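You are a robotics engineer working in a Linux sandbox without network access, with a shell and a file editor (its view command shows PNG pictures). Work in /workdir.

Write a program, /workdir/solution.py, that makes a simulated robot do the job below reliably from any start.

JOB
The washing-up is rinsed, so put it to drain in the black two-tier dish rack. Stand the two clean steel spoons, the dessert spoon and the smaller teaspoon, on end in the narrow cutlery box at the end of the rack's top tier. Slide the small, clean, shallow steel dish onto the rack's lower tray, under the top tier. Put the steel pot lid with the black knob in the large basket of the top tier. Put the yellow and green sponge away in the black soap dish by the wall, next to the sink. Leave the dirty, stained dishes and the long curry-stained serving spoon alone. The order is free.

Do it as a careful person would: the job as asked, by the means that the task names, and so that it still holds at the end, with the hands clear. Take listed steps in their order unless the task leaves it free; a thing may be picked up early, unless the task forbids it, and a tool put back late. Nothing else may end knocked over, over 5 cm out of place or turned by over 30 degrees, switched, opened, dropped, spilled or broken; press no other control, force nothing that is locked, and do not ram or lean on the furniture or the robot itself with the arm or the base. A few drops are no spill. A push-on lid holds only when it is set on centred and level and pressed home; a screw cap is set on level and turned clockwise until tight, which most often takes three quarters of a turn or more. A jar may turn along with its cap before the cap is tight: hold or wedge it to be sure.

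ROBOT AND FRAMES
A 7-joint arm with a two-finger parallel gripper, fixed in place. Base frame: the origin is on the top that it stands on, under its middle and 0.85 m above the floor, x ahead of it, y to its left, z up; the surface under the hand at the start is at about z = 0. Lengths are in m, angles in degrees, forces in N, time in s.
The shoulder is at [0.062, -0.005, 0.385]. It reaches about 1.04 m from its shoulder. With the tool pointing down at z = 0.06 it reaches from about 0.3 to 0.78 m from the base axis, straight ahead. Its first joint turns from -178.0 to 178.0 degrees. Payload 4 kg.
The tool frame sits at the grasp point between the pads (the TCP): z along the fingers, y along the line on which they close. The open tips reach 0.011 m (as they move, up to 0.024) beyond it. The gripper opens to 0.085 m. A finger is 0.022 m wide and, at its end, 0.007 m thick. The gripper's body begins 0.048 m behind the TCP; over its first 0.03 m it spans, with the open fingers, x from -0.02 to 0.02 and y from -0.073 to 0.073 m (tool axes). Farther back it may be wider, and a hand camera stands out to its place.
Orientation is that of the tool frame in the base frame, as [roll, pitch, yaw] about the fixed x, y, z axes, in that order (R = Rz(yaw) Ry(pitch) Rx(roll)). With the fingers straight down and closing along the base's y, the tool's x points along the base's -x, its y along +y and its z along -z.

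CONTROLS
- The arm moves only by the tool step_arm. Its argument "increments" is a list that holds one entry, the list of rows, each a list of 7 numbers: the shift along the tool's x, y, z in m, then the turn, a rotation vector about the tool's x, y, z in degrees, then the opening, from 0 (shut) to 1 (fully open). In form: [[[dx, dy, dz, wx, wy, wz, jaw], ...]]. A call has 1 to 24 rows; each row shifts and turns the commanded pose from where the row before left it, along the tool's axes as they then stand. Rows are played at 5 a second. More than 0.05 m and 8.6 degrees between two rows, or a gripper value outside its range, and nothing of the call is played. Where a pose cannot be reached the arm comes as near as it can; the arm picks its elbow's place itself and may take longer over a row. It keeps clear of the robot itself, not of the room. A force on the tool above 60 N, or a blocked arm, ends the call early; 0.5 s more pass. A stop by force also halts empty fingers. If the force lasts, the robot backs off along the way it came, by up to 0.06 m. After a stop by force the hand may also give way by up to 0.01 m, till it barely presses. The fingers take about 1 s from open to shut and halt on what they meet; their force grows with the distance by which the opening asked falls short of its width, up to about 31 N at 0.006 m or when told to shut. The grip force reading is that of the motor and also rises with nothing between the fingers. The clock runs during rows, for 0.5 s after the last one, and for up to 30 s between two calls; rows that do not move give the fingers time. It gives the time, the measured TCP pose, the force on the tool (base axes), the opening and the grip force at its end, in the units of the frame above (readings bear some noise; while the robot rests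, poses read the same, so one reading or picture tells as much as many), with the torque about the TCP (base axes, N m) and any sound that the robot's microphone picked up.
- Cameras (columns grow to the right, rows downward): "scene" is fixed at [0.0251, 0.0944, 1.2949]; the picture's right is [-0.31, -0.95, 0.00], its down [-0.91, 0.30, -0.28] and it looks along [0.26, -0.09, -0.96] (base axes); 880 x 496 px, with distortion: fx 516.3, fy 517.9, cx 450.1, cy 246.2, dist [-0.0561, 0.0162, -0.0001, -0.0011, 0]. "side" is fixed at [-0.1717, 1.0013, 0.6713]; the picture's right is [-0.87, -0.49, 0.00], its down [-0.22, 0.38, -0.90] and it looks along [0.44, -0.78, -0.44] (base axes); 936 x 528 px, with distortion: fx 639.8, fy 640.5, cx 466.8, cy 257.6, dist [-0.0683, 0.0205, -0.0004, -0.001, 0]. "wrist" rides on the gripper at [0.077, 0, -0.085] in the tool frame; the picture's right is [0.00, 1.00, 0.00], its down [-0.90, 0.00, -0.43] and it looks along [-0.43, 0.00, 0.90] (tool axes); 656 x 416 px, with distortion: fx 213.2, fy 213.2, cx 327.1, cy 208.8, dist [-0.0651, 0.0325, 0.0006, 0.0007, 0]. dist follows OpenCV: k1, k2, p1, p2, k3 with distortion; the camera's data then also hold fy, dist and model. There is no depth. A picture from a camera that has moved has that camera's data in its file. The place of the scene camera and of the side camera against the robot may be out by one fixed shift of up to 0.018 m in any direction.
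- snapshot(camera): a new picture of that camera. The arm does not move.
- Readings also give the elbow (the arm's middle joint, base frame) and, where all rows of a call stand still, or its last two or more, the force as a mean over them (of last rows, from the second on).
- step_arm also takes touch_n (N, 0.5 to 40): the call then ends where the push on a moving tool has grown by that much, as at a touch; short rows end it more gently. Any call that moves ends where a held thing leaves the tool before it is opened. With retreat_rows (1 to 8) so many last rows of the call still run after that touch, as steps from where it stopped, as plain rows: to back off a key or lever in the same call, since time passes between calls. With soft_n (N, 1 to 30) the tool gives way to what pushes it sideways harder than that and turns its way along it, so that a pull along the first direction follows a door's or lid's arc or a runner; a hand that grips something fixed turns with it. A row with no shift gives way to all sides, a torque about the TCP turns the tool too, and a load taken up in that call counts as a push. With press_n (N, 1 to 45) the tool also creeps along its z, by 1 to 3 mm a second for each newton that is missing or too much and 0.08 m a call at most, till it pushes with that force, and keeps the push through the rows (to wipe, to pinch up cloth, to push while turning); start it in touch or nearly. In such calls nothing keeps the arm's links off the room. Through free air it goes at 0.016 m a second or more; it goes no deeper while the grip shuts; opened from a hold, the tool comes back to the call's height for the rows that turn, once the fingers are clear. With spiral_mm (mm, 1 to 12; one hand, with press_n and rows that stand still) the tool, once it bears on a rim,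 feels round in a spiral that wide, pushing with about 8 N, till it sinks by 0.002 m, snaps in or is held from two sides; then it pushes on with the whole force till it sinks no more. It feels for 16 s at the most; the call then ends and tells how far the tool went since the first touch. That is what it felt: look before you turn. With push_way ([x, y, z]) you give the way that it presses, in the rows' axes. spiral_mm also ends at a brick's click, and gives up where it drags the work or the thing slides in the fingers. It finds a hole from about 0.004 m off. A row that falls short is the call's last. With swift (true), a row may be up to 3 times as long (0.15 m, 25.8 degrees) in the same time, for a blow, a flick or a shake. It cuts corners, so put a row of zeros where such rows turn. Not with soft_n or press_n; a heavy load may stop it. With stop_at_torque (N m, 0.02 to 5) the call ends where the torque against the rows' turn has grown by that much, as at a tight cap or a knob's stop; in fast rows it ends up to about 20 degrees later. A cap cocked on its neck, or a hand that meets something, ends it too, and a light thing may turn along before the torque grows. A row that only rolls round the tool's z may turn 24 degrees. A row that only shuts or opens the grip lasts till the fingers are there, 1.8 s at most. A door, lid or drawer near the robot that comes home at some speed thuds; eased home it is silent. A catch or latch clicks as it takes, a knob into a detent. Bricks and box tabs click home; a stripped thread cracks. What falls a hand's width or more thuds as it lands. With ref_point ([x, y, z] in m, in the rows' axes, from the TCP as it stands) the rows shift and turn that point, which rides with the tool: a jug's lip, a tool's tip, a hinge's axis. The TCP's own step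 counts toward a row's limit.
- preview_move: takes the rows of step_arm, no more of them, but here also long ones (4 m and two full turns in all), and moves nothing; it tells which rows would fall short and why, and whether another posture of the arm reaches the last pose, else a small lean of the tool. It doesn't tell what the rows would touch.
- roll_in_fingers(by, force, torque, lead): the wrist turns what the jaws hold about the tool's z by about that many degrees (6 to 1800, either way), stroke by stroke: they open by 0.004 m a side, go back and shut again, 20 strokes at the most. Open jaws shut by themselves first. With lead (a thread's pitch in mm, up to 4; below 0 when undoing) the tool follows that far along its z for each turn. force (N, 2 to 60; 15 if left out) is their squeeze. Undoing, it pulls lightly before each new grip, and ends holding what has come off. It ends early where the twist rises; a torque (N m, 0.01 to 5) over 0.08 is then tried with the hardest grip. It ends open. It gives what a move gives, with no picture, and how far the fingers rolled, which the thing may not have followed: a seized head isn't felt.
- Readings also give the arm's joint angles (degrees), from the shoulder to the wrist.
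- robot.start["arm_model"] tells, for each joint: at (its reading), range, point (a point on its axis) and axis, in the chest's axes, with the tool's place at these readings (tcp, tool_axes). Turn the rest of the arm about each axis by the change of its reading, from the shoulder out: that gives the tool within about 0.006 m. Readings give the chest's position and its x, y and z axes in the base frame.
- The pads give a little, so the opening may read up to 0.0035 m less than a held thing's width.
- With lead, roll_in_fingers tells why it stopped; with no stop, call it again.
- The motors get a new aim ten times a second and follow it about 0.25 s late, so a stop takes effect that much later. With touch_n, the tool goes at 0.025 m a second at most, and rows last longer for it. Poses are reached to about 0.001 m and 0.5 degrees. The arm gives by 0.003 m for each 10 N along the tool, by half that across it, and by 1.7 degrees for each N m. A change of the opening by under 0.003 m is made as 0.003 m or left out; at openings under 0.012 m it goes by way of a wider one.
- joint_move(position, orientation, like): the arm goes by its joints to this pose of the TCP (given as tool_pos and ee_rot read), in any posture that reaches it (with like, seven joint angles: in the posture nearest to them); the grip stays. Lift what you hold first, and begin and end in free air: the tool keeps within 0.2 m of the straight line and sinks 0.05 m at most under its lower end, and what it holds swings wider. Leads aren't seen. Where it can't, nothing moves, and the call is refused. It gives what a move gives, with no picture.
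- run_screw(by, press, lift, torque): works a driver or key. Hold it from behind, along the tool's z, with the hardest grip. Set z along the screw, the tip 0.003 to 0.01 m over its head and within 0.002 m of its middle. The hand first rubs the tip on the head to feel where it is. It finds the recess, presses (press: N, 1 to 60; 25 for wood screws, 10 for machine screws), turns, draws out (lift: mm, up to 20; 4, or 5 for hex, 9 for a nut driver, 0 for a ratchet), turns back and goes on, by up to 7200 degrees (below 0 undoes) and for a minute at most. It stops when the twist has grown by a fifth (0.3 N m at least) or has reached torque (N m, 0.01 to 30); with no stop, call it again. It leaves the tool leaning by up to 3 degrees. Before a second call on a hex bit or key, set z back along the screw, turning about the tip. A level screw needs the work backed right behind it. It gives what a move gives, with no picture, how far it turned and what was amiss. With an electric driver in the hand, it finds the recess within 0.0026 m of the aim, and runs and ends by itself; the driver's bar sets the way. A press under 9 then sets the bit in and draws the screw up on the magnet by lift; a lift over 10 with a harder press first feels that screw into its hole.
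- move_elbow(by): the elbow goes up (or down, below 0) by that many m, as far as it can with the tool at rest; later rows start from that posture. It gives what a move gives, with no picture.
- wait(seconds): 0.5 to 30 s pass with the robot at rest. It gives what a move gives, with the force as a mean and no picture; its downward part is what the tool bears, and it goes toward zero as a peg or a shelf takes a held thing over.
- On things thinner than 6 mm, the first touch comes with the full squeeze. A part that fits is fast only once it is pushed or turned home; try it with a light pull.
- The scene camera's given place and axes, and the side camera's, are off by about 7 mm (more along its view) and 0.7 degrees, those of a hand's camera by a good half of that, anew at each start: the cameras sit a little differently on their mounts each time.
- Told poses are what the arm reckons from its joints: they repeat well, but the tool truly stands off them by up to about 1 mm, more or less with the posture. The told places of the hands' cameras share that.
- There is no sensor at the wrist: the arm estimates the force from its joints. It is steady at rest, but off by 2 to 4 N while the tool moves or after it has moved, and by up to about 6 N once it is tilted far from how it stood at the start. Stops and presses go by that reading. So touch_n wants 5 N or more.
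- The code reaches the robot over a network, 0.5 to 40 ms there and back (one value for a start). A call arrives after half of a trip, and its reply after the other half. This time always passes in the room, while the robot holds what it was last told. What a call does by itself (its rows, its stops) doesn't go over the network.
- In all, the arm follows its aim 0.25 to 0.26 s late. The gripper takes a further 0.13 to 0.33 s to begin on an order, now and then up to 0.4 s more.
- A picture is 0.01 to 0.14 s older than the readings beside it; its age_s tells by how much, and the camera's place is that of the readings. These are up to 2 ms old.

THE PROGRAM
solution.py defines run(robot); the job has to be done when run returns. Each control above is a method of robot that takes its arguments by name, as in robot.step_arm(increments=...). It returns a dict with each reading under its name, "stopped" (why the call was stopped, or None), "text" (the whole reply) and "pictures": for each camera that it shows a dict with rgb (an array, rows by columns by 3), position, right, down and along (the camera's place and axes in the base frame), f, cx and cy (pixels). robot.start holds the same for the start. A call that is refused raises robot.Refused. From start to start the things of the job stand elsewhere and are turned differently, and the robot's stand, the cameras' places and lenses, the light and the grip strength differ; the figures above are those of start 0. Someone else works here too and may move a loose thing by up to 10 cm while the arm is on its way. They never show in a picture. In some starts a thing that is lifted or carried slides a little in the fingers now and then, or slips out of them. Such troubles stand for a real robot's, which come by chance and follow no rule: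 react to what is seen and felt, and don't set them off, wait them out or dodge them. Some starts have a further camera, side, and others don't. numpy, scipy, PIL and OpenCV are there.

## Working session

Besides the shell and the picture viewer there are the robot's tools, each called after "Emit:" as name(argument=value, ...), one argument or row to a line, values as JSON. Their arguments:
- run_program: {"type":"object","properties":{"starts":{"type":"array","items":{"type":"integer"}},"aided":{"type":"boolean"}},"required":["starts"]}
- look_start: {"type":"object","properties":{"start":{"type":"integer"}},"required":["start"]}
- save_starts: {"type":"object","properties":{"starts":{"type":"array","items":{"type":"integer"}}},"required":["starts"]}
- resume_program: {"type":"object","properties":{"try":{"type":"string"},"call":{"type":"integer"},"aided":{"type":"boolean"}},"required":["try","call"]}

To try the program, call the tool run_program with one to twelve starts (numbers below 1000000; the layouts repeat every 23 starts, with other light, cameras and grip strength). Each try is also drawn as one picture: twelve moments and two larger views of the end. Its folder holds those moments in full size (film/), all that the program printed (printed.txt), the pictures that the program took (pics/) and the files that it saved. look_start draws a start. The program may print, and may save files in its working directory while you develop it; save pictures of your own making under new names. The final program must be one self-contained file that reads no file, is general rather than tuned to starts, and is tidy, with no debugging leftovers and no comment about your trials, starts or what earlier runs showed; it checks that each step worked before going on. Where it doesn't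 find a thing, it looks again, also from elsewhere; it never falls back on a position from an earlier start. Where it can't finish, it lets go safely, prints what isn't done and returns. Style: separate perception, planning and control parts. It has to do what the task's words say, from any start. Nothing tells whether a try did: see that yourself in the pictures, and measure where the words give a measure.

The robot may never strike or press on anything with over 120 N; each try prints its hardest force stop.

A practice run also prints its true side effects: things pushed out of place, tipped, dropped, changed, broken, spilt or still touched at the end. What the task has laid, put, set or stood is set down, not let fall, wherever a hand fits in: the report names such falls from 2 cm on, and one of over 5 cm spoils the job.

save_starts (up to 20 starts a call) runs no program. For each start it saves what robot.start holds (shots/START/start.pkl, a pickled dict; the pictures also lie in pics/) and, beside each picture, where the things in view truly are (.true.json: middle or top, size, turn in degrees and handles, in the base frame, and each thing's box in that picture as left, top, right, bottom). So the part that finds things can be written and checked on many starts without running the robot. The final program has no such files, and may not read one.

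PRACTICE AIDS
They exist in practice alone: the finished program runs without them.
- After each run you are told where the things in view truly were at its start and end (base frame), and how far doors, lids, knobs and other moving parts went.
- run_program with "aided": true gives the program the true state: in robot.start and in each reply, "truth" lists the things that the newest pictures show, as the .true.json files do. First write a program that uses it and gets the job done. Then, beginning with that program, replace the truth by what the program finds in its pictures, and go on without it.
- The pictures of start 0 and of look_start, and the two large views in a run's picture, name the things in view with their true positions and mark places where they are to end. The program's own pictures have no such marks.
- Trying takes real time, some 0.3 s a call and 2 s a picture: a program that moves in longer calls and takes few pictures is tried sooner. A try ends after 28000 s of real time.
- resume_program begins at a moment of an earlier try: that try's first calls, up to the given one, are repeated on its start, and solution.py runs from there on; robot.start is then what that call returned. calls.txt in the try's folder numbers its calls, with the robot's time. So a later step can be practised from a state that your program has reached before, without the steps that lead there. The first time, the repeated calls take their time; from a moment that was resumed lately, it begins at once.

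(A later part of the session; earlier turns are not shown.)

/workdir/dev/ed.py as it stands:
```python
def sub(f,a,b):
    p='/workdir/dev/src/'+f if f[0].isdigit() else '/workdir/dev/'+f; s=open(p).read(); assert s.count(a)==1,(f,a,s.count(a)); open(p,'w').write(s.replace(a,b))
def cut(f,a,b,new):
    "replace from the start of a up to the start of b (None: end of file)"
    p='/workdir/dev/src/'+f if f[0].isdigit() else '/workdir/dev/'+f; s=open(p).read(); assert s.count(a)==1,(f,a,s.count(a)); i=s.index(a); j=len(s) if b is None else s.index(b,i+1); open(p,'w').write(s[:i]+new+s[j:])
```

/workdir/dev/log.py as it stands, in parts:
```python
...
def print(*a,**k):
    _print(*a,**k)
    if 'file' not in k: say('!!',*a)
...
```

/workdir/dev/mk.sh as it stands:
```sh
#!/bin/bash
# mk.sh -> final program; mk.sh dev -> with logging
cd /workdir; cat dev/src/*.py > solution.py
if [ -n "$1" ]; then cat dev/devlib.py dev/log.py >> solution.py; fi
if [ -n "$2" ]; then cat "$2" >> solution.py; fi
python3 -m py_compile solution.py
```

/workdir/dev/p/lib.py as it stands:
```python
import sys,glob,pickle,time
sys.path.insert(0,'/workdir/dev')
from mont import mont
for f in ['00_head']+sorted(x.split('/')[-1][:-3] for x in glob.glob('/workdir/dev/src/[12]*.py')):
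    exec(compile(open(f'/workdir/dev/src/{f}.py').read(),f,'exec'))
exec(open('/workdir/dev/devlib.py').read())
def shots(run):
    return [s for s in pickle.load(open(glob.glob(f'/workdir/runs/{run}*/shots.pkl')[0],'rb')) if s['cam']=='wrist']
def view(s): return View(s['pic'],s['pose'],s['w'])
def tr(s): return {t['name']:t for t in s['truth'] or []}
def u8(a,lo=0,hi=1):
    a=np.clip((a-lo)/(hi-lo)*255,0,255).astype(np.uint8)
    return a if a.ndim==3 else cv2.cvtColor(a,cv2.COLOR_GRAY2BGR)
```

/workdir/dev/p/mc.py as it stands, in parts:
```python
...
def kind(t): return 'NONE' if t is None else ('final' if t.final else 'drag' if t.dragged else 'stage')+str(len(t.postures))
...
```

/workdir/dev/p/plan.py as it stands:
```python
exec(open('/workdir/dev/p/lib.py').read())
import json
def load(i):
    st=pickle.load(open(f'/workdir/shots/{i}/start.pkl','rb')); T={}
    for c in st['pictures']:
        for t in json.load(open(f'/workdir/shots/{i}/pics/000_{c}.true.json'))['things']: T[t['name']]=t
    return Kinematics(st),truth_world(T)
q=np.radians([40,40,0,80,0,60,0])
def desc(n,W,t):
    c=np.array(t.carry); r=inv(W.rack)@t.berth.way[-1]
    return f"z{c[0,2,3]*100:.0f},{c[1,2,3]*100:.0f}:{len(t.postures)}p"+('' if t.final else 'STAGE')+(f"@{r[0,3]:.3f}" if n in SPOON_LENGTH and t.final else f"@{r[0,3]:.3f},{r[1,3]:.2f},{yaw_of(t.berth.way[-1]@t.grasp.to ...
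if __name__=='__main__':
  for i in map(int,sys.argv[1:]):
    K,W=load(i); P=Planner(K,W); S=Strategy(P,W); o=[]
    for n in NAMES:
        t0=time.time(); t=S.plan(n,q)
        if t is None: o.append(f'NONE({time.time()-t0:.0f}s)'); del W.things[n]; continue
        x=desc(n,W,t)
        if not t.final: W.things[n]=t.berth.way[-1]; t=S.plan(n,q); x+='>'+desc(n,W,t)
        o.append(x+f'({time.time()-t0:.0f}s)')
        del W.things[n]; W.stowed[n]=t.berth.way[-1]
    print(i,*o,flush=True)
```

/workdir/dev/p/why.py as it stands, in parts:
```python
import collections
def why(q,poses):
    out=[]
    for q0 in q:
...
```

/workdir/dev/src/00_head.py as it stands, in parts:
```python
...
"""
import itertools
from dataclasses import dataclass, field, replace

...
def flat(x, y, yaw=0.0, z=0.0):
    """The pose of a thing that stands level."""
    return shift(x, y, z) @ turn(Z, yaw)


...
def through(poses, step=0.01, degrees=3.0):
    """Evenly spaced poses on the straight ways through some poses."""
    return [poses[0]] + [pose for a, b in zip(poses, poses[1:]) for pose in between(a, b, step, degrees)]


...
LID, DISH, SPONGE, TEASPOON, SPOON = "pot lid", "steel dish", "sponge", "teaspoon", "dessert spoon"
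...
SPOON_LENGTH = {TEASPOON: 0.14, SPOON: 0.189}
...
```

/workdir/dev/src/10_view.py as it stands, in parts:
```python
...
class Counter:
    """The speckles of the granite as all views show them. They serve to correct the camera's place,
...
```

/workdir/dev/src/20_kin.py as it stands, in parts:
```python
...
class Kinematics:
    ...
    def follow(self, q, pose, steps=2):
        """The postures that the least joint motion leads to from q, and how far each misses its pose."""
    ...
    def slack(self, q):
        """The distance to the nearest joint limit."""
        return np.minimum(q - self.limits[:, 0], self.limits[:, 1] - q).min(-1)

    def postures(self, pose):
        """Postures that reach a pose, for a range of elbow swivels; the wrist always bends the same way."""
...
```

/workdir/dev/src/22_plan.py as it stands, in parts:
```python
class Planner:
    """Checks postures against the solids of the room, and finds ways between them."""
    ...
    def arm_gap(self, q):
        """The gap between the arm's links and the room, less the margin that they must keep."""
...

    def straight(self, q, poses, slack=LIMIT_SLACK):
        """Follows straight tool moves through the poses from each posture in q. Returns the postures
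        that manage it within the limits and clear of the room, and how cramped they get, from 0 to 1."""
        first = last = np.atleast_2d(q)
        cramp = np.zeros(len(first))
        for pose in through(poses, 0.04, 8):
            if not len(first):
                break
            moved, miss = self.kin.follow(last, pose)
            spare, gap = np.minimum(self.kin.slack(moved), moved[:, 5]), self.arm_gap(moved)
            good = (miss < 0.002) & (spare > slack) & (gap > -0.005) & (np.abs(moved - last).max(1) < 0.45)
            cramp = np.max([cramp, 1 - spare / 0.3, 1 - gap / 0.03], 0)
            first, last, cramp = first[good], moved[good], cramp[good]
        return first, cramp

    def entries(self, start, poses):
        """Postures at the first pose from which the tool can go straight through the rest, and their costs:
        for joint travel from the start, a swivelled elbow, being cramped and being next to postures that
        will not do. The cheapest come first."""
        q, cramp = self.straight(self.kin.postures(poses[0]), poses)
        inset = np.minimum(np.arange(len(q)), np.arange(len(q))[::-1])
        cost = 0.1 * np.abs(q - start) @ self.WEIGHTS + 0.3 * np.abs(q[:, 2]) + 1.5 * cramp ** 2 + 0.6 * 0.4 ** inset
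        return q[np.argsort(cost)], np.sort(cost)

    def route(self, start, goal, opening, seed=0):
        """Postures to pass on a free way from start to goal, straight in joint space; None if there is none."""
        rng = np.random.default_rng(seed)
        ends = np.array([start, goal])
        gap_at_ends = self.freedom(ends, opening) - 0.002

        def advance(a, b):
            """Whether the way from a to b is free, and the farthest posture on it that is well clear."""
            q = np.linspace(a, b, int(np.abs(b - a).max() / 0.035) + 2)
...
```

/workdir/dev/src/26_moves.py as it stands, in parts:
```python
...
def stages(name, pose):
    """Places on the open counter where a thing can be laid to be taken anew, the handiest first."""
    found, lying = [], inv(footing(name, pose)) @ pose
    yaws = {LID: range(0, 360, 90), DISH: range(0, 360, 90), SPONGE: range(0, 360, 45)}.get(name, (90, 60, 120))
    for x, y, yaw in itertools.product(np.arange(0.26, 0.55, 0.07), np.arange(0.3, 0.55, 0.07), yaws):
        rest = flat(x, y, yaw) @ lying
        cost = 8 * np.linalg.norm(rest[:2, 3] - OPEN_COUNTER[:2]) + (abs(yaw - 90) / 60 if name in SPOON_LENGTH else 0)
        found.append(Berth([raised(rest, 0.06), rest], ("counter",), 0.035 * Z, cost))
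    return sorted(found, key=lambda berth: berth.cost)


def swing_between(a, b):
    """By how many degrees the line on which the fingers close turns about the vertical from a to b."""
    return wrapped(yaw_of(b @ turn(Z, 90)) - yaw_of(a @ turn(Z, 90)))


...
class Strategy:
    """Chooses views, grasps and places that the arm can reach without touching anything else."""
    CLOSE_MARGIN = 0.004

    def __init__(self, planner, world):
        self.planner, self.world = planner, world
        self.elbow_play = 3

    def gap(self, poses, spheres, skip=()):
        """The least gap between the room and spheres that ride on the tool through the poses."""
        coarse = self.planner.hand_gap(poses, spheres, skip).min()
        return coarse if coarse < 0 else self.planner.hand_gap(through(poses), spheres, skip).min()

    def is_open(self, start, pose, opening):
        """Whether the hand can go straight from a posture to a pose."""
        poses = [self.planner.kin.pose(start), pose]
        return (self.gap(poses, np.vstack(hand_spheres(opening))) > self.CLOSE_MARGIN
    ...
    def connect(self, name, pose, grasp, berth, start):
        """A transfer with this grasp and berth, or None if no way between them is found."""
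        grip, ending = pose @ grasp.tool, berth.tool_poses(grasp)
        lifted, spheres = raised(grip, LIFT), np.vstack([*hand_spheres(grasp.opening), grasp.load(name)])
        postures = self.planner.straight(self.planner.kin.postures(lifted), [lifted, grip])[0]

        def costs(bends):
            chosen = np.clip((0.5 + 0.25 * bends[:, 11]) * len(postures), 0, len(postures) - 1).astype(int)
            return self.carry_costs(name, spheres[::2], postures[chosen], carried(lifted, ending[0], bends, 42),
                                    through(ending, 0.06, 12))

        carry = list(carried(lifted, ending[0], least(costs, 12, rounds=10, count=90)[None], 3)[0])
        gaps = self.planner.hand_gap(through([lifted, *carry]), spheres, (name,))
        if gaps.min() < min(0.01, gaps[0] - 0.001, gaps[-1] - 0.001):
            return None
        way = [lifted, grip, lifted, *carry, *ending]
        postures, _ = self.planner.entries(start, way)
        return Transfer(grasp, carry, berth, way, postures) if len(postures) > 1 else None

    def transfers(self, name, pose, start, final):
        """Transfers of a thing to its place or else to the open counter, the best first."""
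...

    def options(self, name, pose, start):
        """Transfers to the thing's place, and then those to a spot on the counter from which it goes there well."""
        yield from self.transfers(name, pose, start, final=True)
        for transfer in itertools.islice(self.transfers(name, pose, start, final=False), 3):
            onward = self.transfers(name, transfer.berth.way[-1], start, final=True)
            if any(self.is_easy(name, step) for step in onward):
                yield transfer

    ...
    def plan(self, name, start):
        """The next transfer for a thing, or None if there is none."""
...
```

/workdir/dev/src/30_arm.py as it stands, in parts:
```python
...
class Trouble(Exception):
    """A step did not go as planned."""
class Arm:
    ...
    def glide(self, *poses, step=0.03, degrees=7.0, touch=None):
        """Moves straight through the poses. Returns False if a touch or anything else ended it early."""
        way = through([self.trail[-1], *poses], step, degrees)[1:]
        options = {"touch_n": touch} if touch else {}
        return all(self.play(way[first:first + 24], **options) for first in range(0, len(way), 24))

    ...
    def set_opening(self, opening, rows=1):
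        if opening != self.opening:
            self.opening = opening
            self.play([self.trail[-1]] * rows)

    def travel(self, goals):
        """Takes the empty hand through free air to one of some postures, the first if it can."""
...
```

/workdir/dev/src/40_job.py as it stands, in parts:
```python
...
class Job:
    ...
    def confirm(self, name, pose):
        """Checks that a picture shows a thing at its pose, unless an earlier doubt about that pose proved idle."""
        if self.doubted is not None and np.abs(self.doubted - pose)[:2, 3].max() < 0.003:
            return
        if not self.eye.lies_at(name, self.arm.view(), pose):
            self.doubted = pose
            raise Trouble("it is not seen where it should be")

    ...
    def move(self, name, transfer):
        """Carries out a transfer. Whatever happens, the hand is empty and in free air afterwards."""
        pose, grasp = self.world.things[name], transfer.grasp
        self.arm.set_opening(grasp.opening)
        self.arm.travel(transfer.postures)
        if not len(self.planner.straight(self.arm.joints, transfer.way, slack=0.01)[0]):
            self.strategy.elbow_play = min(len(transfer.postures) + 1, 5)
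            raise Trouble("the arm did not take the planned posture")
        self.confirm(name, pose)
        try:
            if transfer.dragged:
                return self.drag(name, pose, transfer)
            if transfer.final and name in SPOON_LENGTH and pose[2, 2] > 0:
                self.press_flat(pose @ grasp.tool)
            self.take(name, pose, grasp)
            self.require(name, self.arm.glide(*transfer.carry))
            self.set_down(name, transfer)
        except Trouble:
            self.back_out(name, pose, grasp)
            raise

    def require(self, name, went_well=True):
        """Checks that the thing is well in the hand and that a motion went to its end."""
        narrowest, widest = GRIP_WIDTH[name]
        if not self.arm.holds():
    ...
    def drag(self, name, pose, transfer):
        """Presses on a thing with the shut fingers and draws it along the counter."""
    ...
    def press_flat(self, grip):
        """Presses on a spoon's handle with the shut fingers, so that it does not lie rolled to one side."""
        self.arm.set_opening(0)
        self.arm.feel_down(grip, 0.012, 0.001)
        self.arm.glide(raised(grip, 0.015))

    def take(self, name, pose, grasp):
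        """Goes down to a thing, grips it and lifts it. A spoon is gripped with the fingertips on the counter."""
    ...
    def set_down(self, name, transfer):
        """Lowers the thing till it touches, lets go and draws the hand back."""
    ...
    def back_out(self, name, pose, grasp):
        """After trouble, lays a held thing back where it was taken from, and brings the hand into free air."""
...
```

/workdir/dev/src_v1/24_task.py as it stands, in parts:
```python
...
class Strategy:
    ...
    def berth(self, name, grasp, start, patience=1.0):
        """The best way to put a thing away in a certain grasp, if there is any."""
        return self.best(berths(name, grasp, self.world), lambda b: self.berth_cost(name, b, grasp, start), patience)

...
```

```bash
cd /workdir/dev/p; export OMP_NUM_THREADS=1 OPENBLAS_NUM_THREADS=1; cat > dg9.py <<'E'
exec(open('/workdir/dev/p/plan.py').read().split("if __name__")[0])
K,W=load(21); P=Planner(K,W); S=Strategy(P,W)
for m in (LID,DISH): del W.things[m]
W.things[SPONGE]=flat(.398,.44,45)
exec(open('/workdir/dev/p/why.py').read())
for t in itertools.islice(S.transfers(SPONGE,W.things[SPONGE],q,True),4):
    print([ (int(np.degrees(p[2])),list(why([p],t.way))[0]) for p in K.postures(t.way[0])], np.degrees(t.postures[:,2]).round())
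E
python3 dg9.py
```

```text
  (15, 0, 0) -135 -> 180 [ 0.09 -0.28] cost 4.0  gap 0.027 88/89 OK 5
[(65, 'ok'), (59, 'ok'), (52, 'ok'), (45, 'ok'), (38, 'flip@31/34'), (30, 'flip@31/34'), (23, 'flip@31/34'), (15, 'flip@31/34'), (7, 'flip@31/34'), (0, 'flip@31/34'), (-7, 'flip@31/34'), (-15, 'flip@31/34'), (-23, 'flip@31/34'), (-30, 'ok'), (-37, 'miss@32/34'), (-44, 'gap@31/34'), (-51, 'gap@30/34'), (-58, 'gap@24/34'), (-65, 'gap@20/34')] [ 52.  59.  66.  45. -31.]
  (15, 0, 0) 45 -> 0 [ 0.08 -0.28] cost 22.5  gap -0.013 94/98 {'q4@9/31': 5, 'flip@5/31': 4, 'flip@6/31': 2, 'q4@20/31': 2}
  (0, 0, 0) -135 -> 165 [ 0.09 -0.28] cost 9.2  gap 0.017 38/96 OK 4
[(68, 'ok'), (62, 'ok'), (55, 'ok'), (48, 'ok'), (41, 'q7@31/34'), (33, 'miss@30/34'), (25, 'flip@30/34'), (17, 'flip@30/34'), (8, 'flip@30/34'), (0, 'flip@30/34'), (-8, 'flip@30/34'), (-17, 'flip@30/34'), (-25, 'flip@30/34'), (-33, 'flip@30/34'), (-40, 'flip@30/34'), (-47, 'gap@31/34'), (-54, 'gap@31/34'), (-61, 'gap@20/34'), (-67, 'gap@18/34')] [69. 62. 56. 49.]
  (-30, 0, 0) -135 -> 0 [ 0.09 -0.28] cost 4.2 long gap 0.027 93/94 OK 3
[(68, 'gap@0/40'), (62, 'gap@0/40'), (56, 'gap@0/40'), (50, 'flip@10/40'), (43, 'flip@10/40'), (35, 'flip@10/40'), (27, 'flip@9/40'), (18, 'q5@8/40'), (0, 'q7@6/40'), (-9, 'ok'), (-18, 'ok'), (-26, 'ok'), (-34, 'q7@20/40'), (-42, 'q7@18/40'), (-49, 'q7@17/40'), (-55, 'q7@17/40'), (-61, 'q7@16/40'), (-66, 'q7@16/40')] [-18.  -9. -27.]
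  (0, 0, 0) 45 -> -15 [ 0.09 -0.28] cost 6.5  gap 0.011 96/97 OK 5
[(68, 'ok'), (62, 'ok'), (55, 'ok'), (48, 'ok'), (41, 'ok'), (33, 'flip@31/35'), (25, 'flip@31/35'), (17, 'q7@0/35'), (0, 'q7@0/35'), (-8, 'q7@10/35'), (-17, 'q7@13/35'), (-25, 'q7@17/35'), (-33, 'q7@19/35'), (-40, 'q7@21/35'), (-47, 'q7@27/35'), (-54, 'q7@29/35'), (-61, 'gap@20/35'), (-67, 'gap@18/35')] [62. 69. 56. 41. 49.]
```

```bash
cd /workdir/dev; python3 - <<'E'
from ed import *
cut('22_plan.py','    def straight(','    def route(','''    def straight(self, q, poses, slack=LIMIT_SLACK):
        """Follows straight tool moves through the poses from each posture in q. Returns the indices of those
        that manage it within the limits and clear of the room, and how cramped they get, from 0 to 1."""
        q = np.atleast_2d(q)
        indices, cramp = np.arange(len(q)), np.zeros(len(q))
        for pose in through(poses, 0.04, 8):
            if not len(q):
                break
            moved, miss = self.kin.follow(q, pose)
            spare, gap = np.minimum(self.kin.slack(moved), moved[:, 5]), self.arm_gap(moved)
            good = (miss < 0.002) & (spare > slack) & (gap > -0.005) & (np.abs(moved - q).max(1) < 0.45)
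            cramp = np.max([cramp, 1 - spare / 0.3, 1 - gap / 0.03], 0)
            indices, q, cramp = indices[good], moved[good], cramp[good]
        return indices, cramp

    def entries(self, start, poses):
        """The widest range of postures at the first pose from which the tool can go straight through the rest,
        and their costs: for joint travel from the start, a swivelled elbow, being cramped and being near an
        end of the range. The cheapest come first."""
        q = self.kin.postures(poses[0])
        good, cramp = self.straight(q, poses)
        breaks = (np.diff(good) > 1) | (np.abs(np.diff(q[good], axis=0)) > 2).any(1)
        widest = max(np.split(np.arange(len(good)), np.flatnonzero(breaks) + 1), key=len)
        q, cramp = q[good[widest]], cramp[widest]
        inset = np.minimum(np.arange(len(q)), np.arange(len(q))[::-1])
        cost = 0.1 * np.abs(q - start) @ self.WEIGHTS + 0.3 * np.abs(q[:, 2]) + 1.5 * cramp ** 2 + 0.6 * 0.4 ** inset
        return q[np.argsort(cost)], np.sort(cost)

''')
sub('26_moves.py','''        postures = self.planner.straight(self.planner.kin.postures(lifted), [lifted, grip])[0]
''','''        postures = self.planner.kin.postures(lifted)
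        postures = postures[self.planner.straight(postures, [lifted, grip])[0]]
''')
sub('26_moves.py','''    CLOSE_MARGIN = 0.004

    def __init__(self, planner, world):
        self.planner, self.world = planner, world
        self.elbow_play = 3
''','''    CLOSE_MARGIN = 0.004
    AMPLE_EASE = 6

    def __init__(self, planner, world):
        self.planner, self.world = planner, world
        self.misses, self.stagings = collections.Counter(), collections.Counter()
''')
cut('26_moves.py','    def options(',None,'''    def ease(self, name, transfer):
        """How much play a transfer leaves the elbow. It counts for less where a spoon is swung far round
        high up, and for each time that its grasp was tried in vain."""
        swings = name in SPOON_LENGTH and transfer.final and abs(swing_between(transfer.way[0], transfer.carry[-1])) > 110
        return (2 if swings else len(transfer.postures)) - 4 * self.misses[name, transfer.grasp.kind]

    def options(self, name, pose, start):
        """Transfers with their ease: those to the thing's place, and then those to a spot on the counter.
        These are no easier than the way on from there, and count for less each time."""
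        for transfer in self.transfers(name, pose, start, final=True):
            yield self.ease(name, transfer), transfer
        for transfer in itertools.islice(self.transfers(name, pose, start, final=False), 4):
            for onward in self.transfers(name, transfer.berth.way[-1], start, final=True):
                yield min(self.ease(name, transfer), self.ease(name, onward) - 2 * self.stagings[name]), transfer

    def plan(self, name, start):
        """The next transfer for a thing: the first that is easy enough, or else the easiest. None if there is none."""
        pose, best, most = self.world.things[name], None, -np.inf
        for ease, transfer in self.options(name, pose, start):
            if ease > most:
                best, most = transfer, ease
            if ease >= self.AMPLE_EASE:
                break
        if most < 0 and name not in (LID, DISH):
            drags = itertools.islice(self.drags(name, pose, start), 4)
            best = max(drags, key=lambda drag: self.ease(name, drag), default=best)
        return best
''')
sub('00_head.py','import itertools\n','import collections\nimport itertools\n')
sub('40_job.py','''        self.arm.set_opening(grasp.opening)
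        self.arm.travel(transfer.postures)
        if not len(self.planner.straight(self.arm.joints, transfer.way, slack=0.01)[0]):
            self.strategy.elbow_play = min(len(transfer.postures) + 1, 5)
            raise Trouble("the arm did not take the planned posture")
        self.confirm(name, pose)
        try:
            if transfer.dragged:
                return self.drag(name, pose, transfer)
            if transfer.final and name in SPOON_LENGTH and pose[2, 2] > 0:
                self.press_flat(pose @ grasp.tool)
            self.take(name, pose, grasp)
            self.require(name, self.arm.glide(*transfer.carry))
            self.set_down(name, transfer)
        except Trouble:
            self.back_out(name, pose, grasp)
            raise
''','''        try:
            self.arm.set_opening(grasp.opening)
            self.arm.travel(transfer.postures)
            if not len(self.planner.straight(self.arm.joints, transfer.way, slack=0.01)[0]):
                raise Trouble("the arm did not take the planned posture")
            self.confirm(name, pose)
            (self.drag if transfer.dragged else self.carry)(name, pose, transfer)
        except Trouble:
            self.strategy.misses[name, grasp.kind] += self.world.things.get(name) is pose
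            self.back_out(name, pose, grasp)
            raise

    def carry(self, name, pose, transfer):
        """Takes a thing up, carries it to its berth and sets it down."""
        if transfer.final and name in SPOON_LENGTH and pose[2, 2] > 0:
            self.press_flat(pose @ transfer.grasp.tool)
        self.take(name, pose, transfer.grasp)
        self.require(name, self.arm.glide(*transfer.carry))
        self.set_down(name, transfer)
        self.strategy.stagings[name] += not transfer.final
''')
E
./mk.sh dev; cd p;  export OMP_NUM_THREADS=1 OPENBLAS_NUM_THREADS=1; (timeout 570 python3 plan.py 0 1 2 3 4 5 6 7 8 9 10 11 > /tmp/a.txt 2>&1 &  timeout 570 python3 plan.py 12 13 14 15 16 17 18 19 20 21 22 > /tmp/b.txt 2>&1; wait); cat /tmp/a.txt /tmp/b.txt | sed -E 's/z[0-9-]+,[0-9-]+://g; s/@[-0-9.,]+//g'
```

```text
0 13p(3s) 7p(3s) 16p(2s) 15pSTAGE>9p(6s) 6p(2s)
1 12p(2s) 8p(3s) 14p(10s) 19pSTAGE>9p(24s) 7pSTAGE>8p(28s)
2 13p(2s) 7p(3s) 4pSTAGE>16pSTAGE(91s) 19pSTAGE>13p(7s) 7p(3s)
3 14p(2s) 8p(3s) 11p(2s) 19pSTAGE>9p(7s) 19pSTAGE>7p(15s)
4 13p(2s) 7p(3s) 13p(2s) 14p(2s) 17pSTAGE>7p(11s)
5 13p(2s) 6p(3s) 10p(2s) 7p(4s) 19pSTAGE>7p(40s)
6 15p(2s) 9p(5s) 19pSTAGE>18p(10s) 17p(2s) 19pSTAGE>12p(11s)
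7 13p(3s) 7p(3s) 12p(2s) 16pSTAGE>8p(6s) 19pSTAGE>6p(11s)
8 16p(2s) 9p(3s) 19p(2s) 14p(2s) 7p(2s)
9 16p(2s) 9p(3s) 11p(2s) 11p(2s) 6p(2s)
10 17p(2s) 7p(3s) 9p(2s) 19pSTAGE>13p(6s) 15pSTAGE>7p(35s)
11 12p(2s) 9p(3s) 8p(6s) 19pSTAGE>9p(23s) 7pSTAGE>9p(27s)
12 15p(3s) 9p(6s) 15pSTAGE>17p(10s) 17pSTAGE>10p(6s) 6pSTAGE>10p(31s)
13 16p(3s) 9p(3s) 19pSTAGE>18p(14s) 16pSTAGE>8p(5s) 12p(2s)
14 19p(2s) 7p(3s) 8pSTAGE>16p(6s) 16pSTAGE>8p(5s) 15pSTAGE>9p(31s)
15 14p(2s) 9p(3s) 13p(2s) 15pSTAGE>8p(6s) 14pSTAGE>12p(11s)
16 15p(3s) 6p(3s) 19p(11s) 19pSTAGE>9p(28s) 16pSTAGE>12p(30s)
17 19p(2s) 9p(3s) 19pSTAGE>11p(48s) 16pSTAGE>7p(6s) 9p(3s)
18 11p(3s) 8p(3s) 19pSTAGE>10p(15s) 15pSTAGE>8p(6s) 16pSTAGE>11p(11s)
19 15p(2s) 8p(3s) 12p(2s) 18pSTAGE>9p(25s) 8p(2s)
20 15p(2s) 7p(5s) 10p(2s) 9pSTAGE>8p(6s) 7p(4s)
21 14p(2s) 6p(3s) 13pSTAGE>7p(45s) 19pSTAGE>8p(23s) 8p(10s)
```

```bash
cd /workdir/dev/p; export OMP_NUM_THREADS=1 OPENBLAS_NUM_THREADS=1; cat > sp2.py <<'E'
exec(open('/workdir/dev/p/plan.py').read().split("if __name__")[0])
for i in map(int,sys.argv[1:]):
    K,W=load(i); P=Planner(K,W); S=Strategy(P,W)
    for m in (LID,DISH,SPOON,TEASPOON): del W.things[m]
    for xy in ((.4,.44),(.33,.37)):
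      o=[]
      for yaw in range(0,180,30):
        W.things[SPONGE]=flat(*xy,yaw); r=[]; t0=time.time()
        for t in S.transfers(SPONGE,W.things[SPONGE],q,True):
            r.append(len(t.postures))
            if r[-1]>=6: break
        o.append(f"{yaw}:{r}{t.grasp.kind[0] if r else ''}")
      print(i,xy,*o,flush=True)
E
(timeout 500 python3 sp2.py 2 21 1 > /tmp/a.txt 2>&1 &  timeout 500 python3 sp2.py 18 17 6 > /tmp/b.txt 2>&1; wait); cat /tmp/a.txt /tmp/b.txt
```

```text
2 (0.4, 0.44) 0:[4, 2, 3]0 30:[2, 3, 3, 3]0 60:[4, 2, 5, 4, 5]0 90:[9]-30 120:[2, 6]0 150:[4, 2]0
2 (0.33, 0.37) 0:[2, 2]0 30:[2, 4, 3, 4, 4, 3]0 60:[4, 8]-30 90:[9]-30 120:[2, 6]0 150:[2, 2]0
21 (0.4, 0.44) 0:[4, 3]0 30:[4, 3, 4, 4]0 60:[4, 5, 2, 5, 4, 5]0 90:[9]-30 120:[5, 6]0 150:[3, 2]0
21 (0.33, 0.37) 0:[3, 2, 3]0 30:[4, 4, 3, 4, 4, 3]0 60:[3, 8]-30 90:[10]-30 120:[3, 6]0 150:[3, 3]0
1 (0.4, 0.44) 0:[13]0 30:[13]0 60:[8]0 90:[12]0 120:[11]0 150:[13]0
1 (0.33, 0.37) 0:[11]0 30:[11]0 60:[18]15 90:[10]0 120:[9]0 150:[13]0
18 (0.4, 0.44) 0:[2]0 30:[2]0 60:[2]0 90:[2, 9]-30 120:[2]15 150:[]
18 (0.33, 0.37) 0:[2, 2]0 30:[2, 4, 2, 2]0 60:[8]-30 90:[9]-30 120:[] 150:[]
17 (0.4, 0.44) 0:[4, 3, 4]0 30:[4, 4, 4, 4]0 60:[4, 5, 5, 4, 5, 2]-30 90:[10]-30 120:[5, 6]0 150:[4, 3, 3]0
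17 (0.33, 0.37) 0:[5, 4, 4]0 30:[3, 4, 4, 4, 4, 3]0 60:[3, 8]-30 90:[10]-30 120:[5, 6]0 150:[5, 3, 4]0
6 (0.4, 0.44) 0:[18]15 30:[18]15 60:[18]15 90:[18]0 120:[19]0 150:[17]15
6 (0.33, 0.37) 0:[18]15 30:[17]15 60:[18]15 90:[17]0 120:[15]15 150:[17]15
```

```bash
cd /workdir/dev; python3 - <<'E'
from ed import *
sub('26_moves.py','''    yaws = {LID: range(0, 360, 90), DISH: range(0, 360, 90), SPONGE: range(0, 360, 45)}.get(name, (90, 60, 120))
''','''    is_round = name in (LID, DISH)
    yaws = (0, 90, 180, 270) if is_round else (90, 270, 60, 240) if name == SPONGE else (90, 60, 120)
''')
sub('26_moves.py','(abs(yaw - 90) / 60 if name in SPOON_LENGTH else 0)','(0 if is_round else abs(yaw % 180 - 90) / 60)')
E
./mk.sh dev; cd p;  export OMP_NUM_THREADS=1 OPENBLAS_NUM_THREADS=1; (timeout 570 python3 mc.py 2 21 30 > /tmp/a.txt 2>&1 &  timeout 570 python3 mc.py s 22 30 > /tmp/b.txt 2>&1; wait); for f in /tmp/a.txt /tmp/b.txt; do wc -l $f; awk '{print $(NF-1)}' $f | sort | uniq -c | sort -k2 | tr -s ' ' | tr '\n' ' '; grep -E "NONE|drag|(final|stage)[1-5] |rror" $f; done
```

```text
30 /tmp/a.txt
 1 final10  4 final11  1 final13  1 final14  3 final15  3 final16  2 final17  2 final7  1 stage10  1 stage12  2 stage13  2 stage14  2 stage15  1 stage16  1 stage18  2 stage6  1 stage9 18 spon [0.688 0.623] 150  drag19 stage15 8s
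30 /tmp/b.txt
 1 final10  2 final11  1 final12  1 final13  1 final14  1 final16  2 final6  2 stage11  3 stage12  1 stage13  1 stage14  1 stage15  2 stage16  1 stage17  1 stage18  8 stage19  1 stage9 20 dess [0.703 0.41 ] -73  drag19 stage19 4s
17 teas [0.601 0.55 ] -60  drag19 stage19 4s
13 teas [0.708 0.392] -75  drag19 stage19 4s
```

Emit:
run_program(
  starts=[21,51,52,53,54,55,56,57,58,59],
  aided=true,
)

```text
start 21: the program ran to its end; ended at 695 s after 267 calls; force stops 0; side effects: teaspoon was dropped, not set down; picture: runs/032_start21/film.png
truly, at the start (base frame, m): spoon middle [0.441, 0.277, 0.009], turned 79.0 degrees; dish rack cutlery box top [0.61, 0.039, 0.179], turned 180.0 degrees; teaspoon middle [0.435, 0.537, 0.007], turned 6.0 degrees; steel chutney dish middle [0.287, 0.281, 0.015], turned 58.0 degrees; dish rack lower tray top [0.61, -0.138, 0.033], turned 180.0 degrees; pot lid middle [0.646, 0.333, 0.028], turned 99.0 degrees; dish rack top basket top [0.61, -0.186, 0.179], turned 180.0 degrees; sponge middle [0.632, 0.543, 0.016]; black soap dish top [0.055, -0.284, 0.004], turned 180.0 degrees
truly, at the end (base frame, m): spoon middle [0.573, 0.085, 0.271], turned -90.0 degrees; dish rack cutlery box top [0.61, 0.038, 0.179], turned 180.0 degrees; teaspoon middle [0.33, -0.029, 0.009], turned 59.0 degrees; steel chutney dish middle [0.544, -0.138, 0.048], turned -10.0 degrees; dish rack lower tray top [0.61, -0.138, 0.033], turned 180.0 degrees; pot lid middle [0.611, -0.187, 0.25], turned 103.0 degrees; dish rack top basket top [0.61, -0.186, 0.179], turned 180.0 degrees; sponge middle [0.085, -0.284, 0.032]; black soap dish top [0.055, -0.284, 0.004], turned 180.0 degrees
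truly, parts that move: sink wall socket switch turns from -7 (shut) to 7 (open) degrees: -7 at the start, -7 to -7 on the way, -7 at the end; left tap handle turns from 0 (shut) to 90 (open) degrees: 0 at the start, 0 to 0 on the way, 0 at the end
Trouble with the teaspoon: it is not in the hand.
Not done: the teaspoon, because it was not found.

start 51: the program ran to its end; ended at 637 s after 262 calls; force stops 0; side effects: none; picture: runs/032_start51/film.png
truly, at the start (base frame, m): spoon middle [0.423, 0.254, 0.009], turned 88.0 degrees; dish rack cutlery box top [0.593, 0.039, 0.179], turned 180.0 degrees; teaspoon middle [0.506, 0.472, 0.007], turned 26.0 degrees; steel chutney dish middle [0.298, 0.511, 0.015], turned 156.0 degrees; dish rack lower tray top [0.593, -0.138, 0.033], turned 180.0 degrees; pot lid middle [0.583, 0.251, 0.028], turned -89.0 degrees; dish rack top basket top [0.593, -0.186, 0.179], turned 180.0 degrees; sponge middle [0.451, 0.595, 0.016]; canister middle [0.65, 0.43, 0.773], turned -97.0 degrees
truly, at the end (base frame, m): spoon middle [0.556, 0.085, 0.271], turned -89.0 degrees; teaspoon middle [0.497, 0.079, 0.245], turned -90.0 degrees; steel chutney dish middle [0.529, -0.14, 0.048], turned 85.0 degrees; dish rack lower tray top [0.593, -0.138, 0.033], turned 180.0 degrees; pot lid middle [0.592, -0.187, 0.25], turned -90.0 degrees; dish rack top basket top [0.593, -0.186, 0.179], turned 180.0 degrees; sponge middle [0.081, -0.285, 0.032]; black soap dish top [0.055, -0.284, 0.004], turned 180.0 degrees
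truly, parts that move: sink wall socket switch turns from -7 (shut) to 7 (open) degrees: -7 at the start, -7 to -7 on the way, -7 at the end; left tap handle turns from 0 (shut) to 90 (open) degrees: 0 at the start, 0 to 0 on the way, 0 at the end
Trouble with the pot lid: the fingers met something above it.
Trouble with the teaspoon: it is not in the hand.
Trouble with the teaspoon: something is in its way.
Everything is put away.

start 52: the program ran to its end; ended at 558 s after 219 calls; force stops 0; side effects: none; picture: runs/032_start52/film.png
truly, at the start (base frame, m): spoon middle [0.299, 0.195, 0.009], turned 15.0 degrees; dish rack cutlery box top [0.582, -0.011, 0.179], turned 180.0 degrees; teaspoon middle [0.453, 0.427, 0.007], turned 155.0 degrees; steel chutney dish middle [0.297, 0.323, 0.015], turned 0.0 degrees; dish rack lower tray top [0.582, -0.188, 0.033], turned 180.0 degrees; pot lid middle [0.602, 0.216, 0.028], turned 81.0 degrees; dish rack top basket top [0.582, -0.236, 0.179], turned 180.0 degrees; sponge middle [0.695, 0.541, 0.016]; black soap dish top [0.055, -0.334, 0.004], turned 180.0 degrees
truly, at the end (base frame, m): spoon middle [0.545, 0.035, 0.268], turned -90.0 degrees; dish rack cutlery box top [0.582, -0.012, 0.179], turned 180.0 degrees; teaspoon middle [0.487, 0.033, 0.246], turned -95.0 degrees; steel chutney dish middle [0.515, -0.16, 0.048], turned 121.0 degrees; dish rack lower tray top [0.582, -0.188, 0.033], turned 180.0 degrees; pot lid middle [0.581, -0.237, 0.25], turned 76.0 degrees; dish rack top basket top [0.582, -0.236, 0.179], turned 180.0 degrees; sponge middle [0.084, -0.334, 0.032]; black soap dish top [0.055, -0.334, 0.004], turned 180.0 degrees
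truly, parts that move: sink wall socket switch turns from -7 (shut) to 7 (open) degrees: -7 at the start, -7 to -7 on the way, -7 at the end; left tap handle turns from 0 (shut) to 90 (open) degrees: 0 at the start, 0 to 0 on the way, 0 at the end
Trouble with the dessert spoon: it is not in the hand.
Everything is put away.

start 53: the program ran to its end; ended at 498 s after 206 calls; force stops 0; side effects: none; picture: runs/032_start53/film.png
truly, at the start (base frame, m): spoon middle [0.435, 0.276, 0.009], turned 89.0 degrees; dish rack cutlery box top [0.58, 0.039, 0.179], turned 180.0 degrees; teaspoon middle [0.461, 0.497, 0.007], turned 174.0 degrees; steel chutney dish middle [0.202, 0.344, 0.015], turned -31.0 degrees; dish rack lower tray top [0.58, -0.138, 0.033], turned 180.0 degrees; pot lid middle [0.635, 0.315, 0.028], turned 58.0 degrees; dish rack top basket top [0.58, -0.186, 0.179], turned 180.0 degrees; sponge middle [0.514, 0.597, 0.016]; black soap dish top [0.055, -0.284, 0.004], turned 180.0 degrees; sink wall socket switch middle [0.276, -0.39, 0.31], turned to -7.0 degrees (shut -7.0, open 7.0); dish rack middle [0.58, -0.138, 0.138], turned 180.0 degrees
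truly, at the end (base frame, m): spoon middle [0.543, 0.085, 0.271], turned -90.0 degrees; dish rack cutlery box top [0.58, 0.039, 0.179], turned 180.0 degrees; teaspoon middle [0.481, 0.083, 0.246], turned -85.0 degrees; steel chutney dish middle [0.511, -0.14, 0.048], turned -163.0 degrees; dish rack lower tray top [0.58, -0.138, 0.033], turned 180.0 degrees; pot lid middle [0.58, -0.186, 0.25], turned 58.0 degrees; dish rack top basket top [0.58, -0.186, 0.179], turned 180.0 degrees; sponge middle [0.083, -0.284, 0.032]; black soap dish top [0.055, -0.284, 0.004], turned 180.0 degrees
truly, parts that move: sink wall socket switch turns from -7 (shut) to 7 (open) degrees: -7 at the start, -7 to -7 on the way, -7 at the end; left tap handle turns from 0 (shut) to 90 (open) degrees: 0 at the start, 0 to 0 on the way, 0 at the end
Everything is put away.

start 54: the program ran to its end; ended at 659 s after 269 calls; force stops 0; side effects: none; picture: runs/032_start54/film.png
truly, at the start (base frame, m): spoon middle [0.396, 0.264, 0.009], turned 101.0 degrees; dish rack cutlery box top [0.599, -0.011, 0.179], turned 180.0 degrees; teaspoon middle [0.479, 0.539, 0.007], turned 96.0 degrees; steel chutney dish middle [0.266, 0.463, 0.015], turned -171.0 degrees; dish rack lower tray top [0.599, -0.188, 0.033], turned 180.0 degrees; pot lid middle [0.636, 0.344, 0.028], turned 171.0 degrees; dish rack top basket top [0.599, -0.236, 0.179], turned 180.0 degrees; sponge middle [0.401, 0.505, 0.016]; black soap dish top [0.055, -0.334, 0.004], turned 180.0 degrees
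truly, at the end (base frame, m): spoon middle [0.562, 0.035, 0.271], turned -88.0 degrees; dish rack cutlery box top [0.599, -0.011, 0.179], turned 180.0 degrees; teaspoon middle [0.501, 0.033, 0.246], turned -84.0 degrees; steel chutney dish middle [0.531, -0.158, 0.048], turned 117.0 degrees; dish rack lower tray top [0.599, -0.188, 0.033], turned 180.0 degrees; pot lid middle [0.599, -0.235, 0.25], turned 170.0 degrees; dish rack top basket top [0.599, -0.236, 0.179], turned 180.0 degrees; sponge middle [0.085, -0.332, 0.032]; black soap dish top [0.055, -0.334, 0.004], turned 180.0 degrees
truly, parts that move: sink wall socket switch turns from -7 (shut) to 7 (open) degrees: -7 at the start, -7 to -7 on the way, -7 at the end; left tap handle turns from 0 (shut) to 90 (open) degrees: 0 at the start, 0 to 0 on the way, 0 at the end
Trouble with the teaspoon: it is not in the hand.
Trouble with the teaspoon: it is not in the hand.
Trouble with the teaspoon: it is badly gripped.
Everything is put away.

start 55: the program ran to its end; ended at 377 s after 157 calls; force stops 0; side effects: none; picture: runs/032_start55/film.png
truly, at the start (base frame, m): spoon middle [0.349, 0.276, 0.009], turned 158.0 degrees; dish rack cutlery box top [0.577, -0.011, 0.179], turned 180.0 degrees; teaspoon middle [0.449, 0.54, 0.007], turned 78.0 degrees; steel chutney dish middle [0.243, 0.464, 0.015], turned -75.0 degrees; dish rack lower tray top [0.577, -0.188, 0.033], turned 180.0 degrees; pot lid middle [0.659, 0.297, 0.028], turned -169.0 degrees; dish rack top basket top [0.577, -0.236, 0.179], turned 180.0 degrees; sponge middle [0.618, 0.573, 0.016]; black soap dish top [0.055, -0.334, 0.004], turned 180.0 degrees; dish rack middle [0.577, -0.188,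 0.138], turned 180.0 degrees; sink wall socket switch middle [0.276, -0.44, 0.31], turned to -7.0 degrees (shut -7.0, open 7.0); drying mat middle [0.523, -0.183, 0.002], turned 180.0 degrees
truly, at the end (base frame, m): spoon middle [0.541, 0.035, 0.269], turned -91.0 degrees; dish rack cutlery box top [0.577, -0.011, 0.179], turned -180.0 degrees; teaspoon middle [0.477, 0.033, 0.247], turned -82.0 degrees; steel chutney dish middle [0.513, -0.159, 0.048], turned -161.0 degrees; dish rack lower tray top [0.577, -0.188, 0.033], turned -180.0 degrees; pot lid middle [0.576, -0.236, 0.25], turned -169.0 degrees; dish rack top basket top [0.577, -0.236, 0.179], turned -180.0 degrees; sponge middle [0.085, -0.332, 0.032]; black soap dish top [0.055, -0.334, 0.004], turned 180.0 degrees
truly, parts that move: sink wall socket switch turns from -7 (shut) to 7 (open) degrees: -7 at the start, -7 to -7 on the way, -7 at the end; left tap handle turns from 0 (shut) to 90 (open) degrees: 0 at the start, 0 to 0 on the way, 0 at the end
Everything is put away.

start 56: the program ran to its end; ended at 622 s after 242 calls; force stops 0; side effects: none; picture: runs/032_start56/film.png
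truly, at the start (base frame, m): spoon middle [0.297, 0.426, 0.009], turned -27.0 degrees; dish rack cutlery box top [0.596, 0.039, 0.179], turned 180.0 degrees; teaspoon middle [0.476, 0.545, 0.007], turned -104.0 degrees; steel chutney dish middle [0.288, 0.218, 0.015], turned -98.0 degrees; dish rack lower tray top [0.596, -0.138, 0.033], turned 180.0 degrees; pot lid middle [0.559, 0.311, 0.028], turned 163.0 degrees; dish rack top basket top [0.596, -0.186, 0.179], turned 180.0 degrees; sponge middle [0.649, 0.537, 0.016]; black soap dish top [0.055, -0.284, 0.004], turned 180.0 degrees; canister middle [0.65, 0.43, 0.773], turned -97.0 degrees
truly, at the end (base frame, m): spoon middle [0.56, 0.085, 0.27], turned -92.0 degrees; dish rack cutlery box top [0.596, 0.039, 0.179], turned 180.0 degrees; teaspoon middle [0.503, 0.082, 0.246], turned -95.0 degrees; steel chutney dish middle [0.53, -0.139, 0.048], turned 31.0 degrees; dish rack lower tray top [0.596, -0.138, 0.033], turned 180.0 degrees; pot lid middle [0.594, -0.187, 0.25], turned 158.0 degrees; dish rack top basket top [0.596, -0.186, 0.179], turned 180.0 degrees; sponge middle [0.084, -0.285, 0.032]; black soap dish top [0.055, -0.284, 0.004], turned 180.0 degrees
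truly, parts that move: sink wall socket switch turns from -7 (shut) to 7 (open) degrees: -7 at the start, -7 to -7 on the way, -7 at the end; left tap handle turns from 0 (shut) to 90 (open) degrees: 0 at the start, 0 to 0 on the way, 0 at the end
Trouble with the teaspoon: it is not in the hand.
Trouble with the teaspoon: it is not in the hand.
Everything is put away.

start 57: the program ran to its end; ended at 1072 s after 378 calls; force stops 0; side effects: none; picture: runs/032_start57/film.png
truly, at the start (base frame, m): spoon middle [0.285, 0.246, 0.009], turned -78.0 degrees; dish rack cutlery box top [0.531, -0.011, 0.179], turned 180.0 degrees; teaspoon middle [0.405, 0.5, 0.007], turned -37.0 degrees; steel chutney dish middle [0.214, 0.454, 0.015], turned -31.0 degrees; dish rack lower tray top [0.531, -0.188, 0.033], turned 180.0 degrees; pot lid middle [0.511, 0.287, 0.028], turned 178.0 degrees; dish rack top basket top [0.531, -0.236, 0.179], turned 180.0 degrees; sponge middle [0.576, 0.51, 0.016]; black soap dish top [0.005, -0.334, 0.004], turned 180.0 degrees
truly, at the end (base frame, m): spoon middle [0.493, 0.036, 0.271], turned -89.0 degrees; dish rack cutlery box top [0.531, -0.011, 0.179], turned -180.0 degrees; teaspoon middle [0.435, 0.031, 0.246], turned -90.0 degrees; steel chutney dish middle [0.462, -0.188, 0.048], turned -141.0 degrees; dish rack lower tray top [0.531, -0.188, 0.033], turned -180.0 degrees; pot lid middle [0.53, -0.236, 0.25], turned 174.0 degrees; dish rack top basket top [0.531, -0.236, 0.179], turned -180.0 degrees; sponge middle [0.033, -0.332, 0.032]; black soap dish top [0.005, -0.334, 0.004], turned 180.0 degrees
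truly, parts that move: sink wall socket switch turns from -7 (shut) to 7 (open) degrees: -7 at the start, -7 to -7 on the way, -7 at the end; left tap handle turns from 0 (shut) to 90 (open) degrees: 0 at the start, 0 to 0 on the way, 0 at the end
Trouble with the dessert spoon: it is not in the hand.
Trouble with the teaspoon: it is not seen where it should be.
Trouble with the teaspoon: it is not in the hand.
Trouble with the teaspoon: it is not in the hand.
Trouble with the teaspoon: it is not in the hand.
Trouble with the teaspoon: it is not in the hand.
Trouble with the teaspoon: it is not in the hand.
Everything is put away.

start 58: the program ran to its end; ended at 564 s after 225 calls; force stops 0; side effects: none; picture: runs/032_start58/film.png
truly, at the start (base frame, m): spoon middle [0.225, 0.236, 0.009], turned -100.0 degrees; dish rack cutlery box top [0.579, -0.011, 0.179], turned 180.0 degrees; teaspoon middle [0.448, 0.47, 0.007], turned -131.0 degrees; steel chutney dish middle [0.285, 0.485, 0.015], turned -32.0 degrees; dish rack lower tray top [0.579, -0.188, 0.033], turned 180.0 degrees; pot lid middle [0.599, 0.242, 0.028], turned -149.0 degrees; dish rack top basket top [0.579, -0.236, 0.179], turned 180.0 degrees; sponge middle [0.67, 0.57, 0.016]; black soap dish top [0.055, -0.334, 0.004], turned 180.0 degrees
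truly, at the end (base frame, m): spoon middle [0.541, 0.035, 0.269], turned -91.0 degrees; dish rack cutlery box top [0.579, -0.011, 0.179], turned 180.0 degrees; teaspoon middle [0.485, 0.032, 0.246], turned -95.0 degrees; steel chutney dish middle [0.509, -0.159, 0.048], turned -105.0 degrees; dish rack lower tray top [0.579, -0.188, 0.033], turned 180.0 degrees; pot lid middle [0.58, -0.236, 0.25], turned -150.0 degrees; dish rack top basket top [0.579, -0.236, 0.179], turned 180.0 degrees; sponge middle [0.084, -0.333, 0.032]; black soap dish top [0.055, -0.334, 0.004], turned 180.0 degrees
truly, parts that move: sink wall socket switch turns from -7 (shut) to 7 (open) degrees: -7 at the start, -7 to -7 on the way, -7 at the end; left tap handle turns from 0 (shut) to 90 (open) degrees: 0 at the start, 0 to 0 on the way, 0 at the end
Trouble with the dessert spoon: it is not in the hand.
Everything is put away.

start 59: the program ran to its end; ended at 671 s after 271 calls; force stops 0; side effects: none; picture: runs/032_start59/film.png
truly, at the start (base frame, m): spoon middle [0.424, 0.286, 0.009], turned 100.0 degrees; dish rack cutlery box top [0.597, -0.011, 0.179], turned 180.0 degrees; teaspoon middle [0.489, 0.595, 0.007], turned -179.0 degrees; steel chutney dish middle [0.231, 0.495, 0.015], turned 18.0 degrees; dish rack lower tray top [0.597, -0.188, 0.033], turned 180.0 degrees; pot lid middle [0.675, 0.301, 0.028], turned 101.0 degrees; dish rack top basket top [0.597, -0.236, 0.179], turned 180.0 degrees; sponge middle [0.701, 0.568, 0.016]; black soap dish top [0.055, -0.334, 0.004], turned 180.0 degrees
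truly, at the end (base frame, m): spoon middle [0.56, 0.035, 0.271], turned -91.0 degrees; dish rack cutlery box top [0.597, -0.012, 0.179], turned 180.0 degrees; teaspoon middle [0.501, 0.033, 0.246], turned -95.0 degrees; steel chutney dish middle [0.529, -0.159, 0.048], turned -57.0 degrees; dish rack lower tray top [0.597, -0.188, 0.033], turned 180.0 degrees; pot lid middle [0.597, -0.237, 0.25], turned 102.0 degrees; dish rack top basket top [0.597, -0.236, 0.179], turned 180.0 degrees; sponge middle [0.085, -0.332, 0.032]; black soap dish top [0.055, -0.334, 0.004], turned 180.0 degrees
truly, parts that move: sink wall socket switch turns from -7 (shut) to 7 (open) degrees: -7 at the start, -7 to -7 on the way, -7 at the end; left tap handle turns from 0 (shut) to 90 (open) degrees: 0 at the start, 0 to 0 on the way, 0 at the end
Trouble with the dessert spoon: it is not in the hand.
Trouble with the teaspoon: it is not in the hand.
Everything is put away.
```

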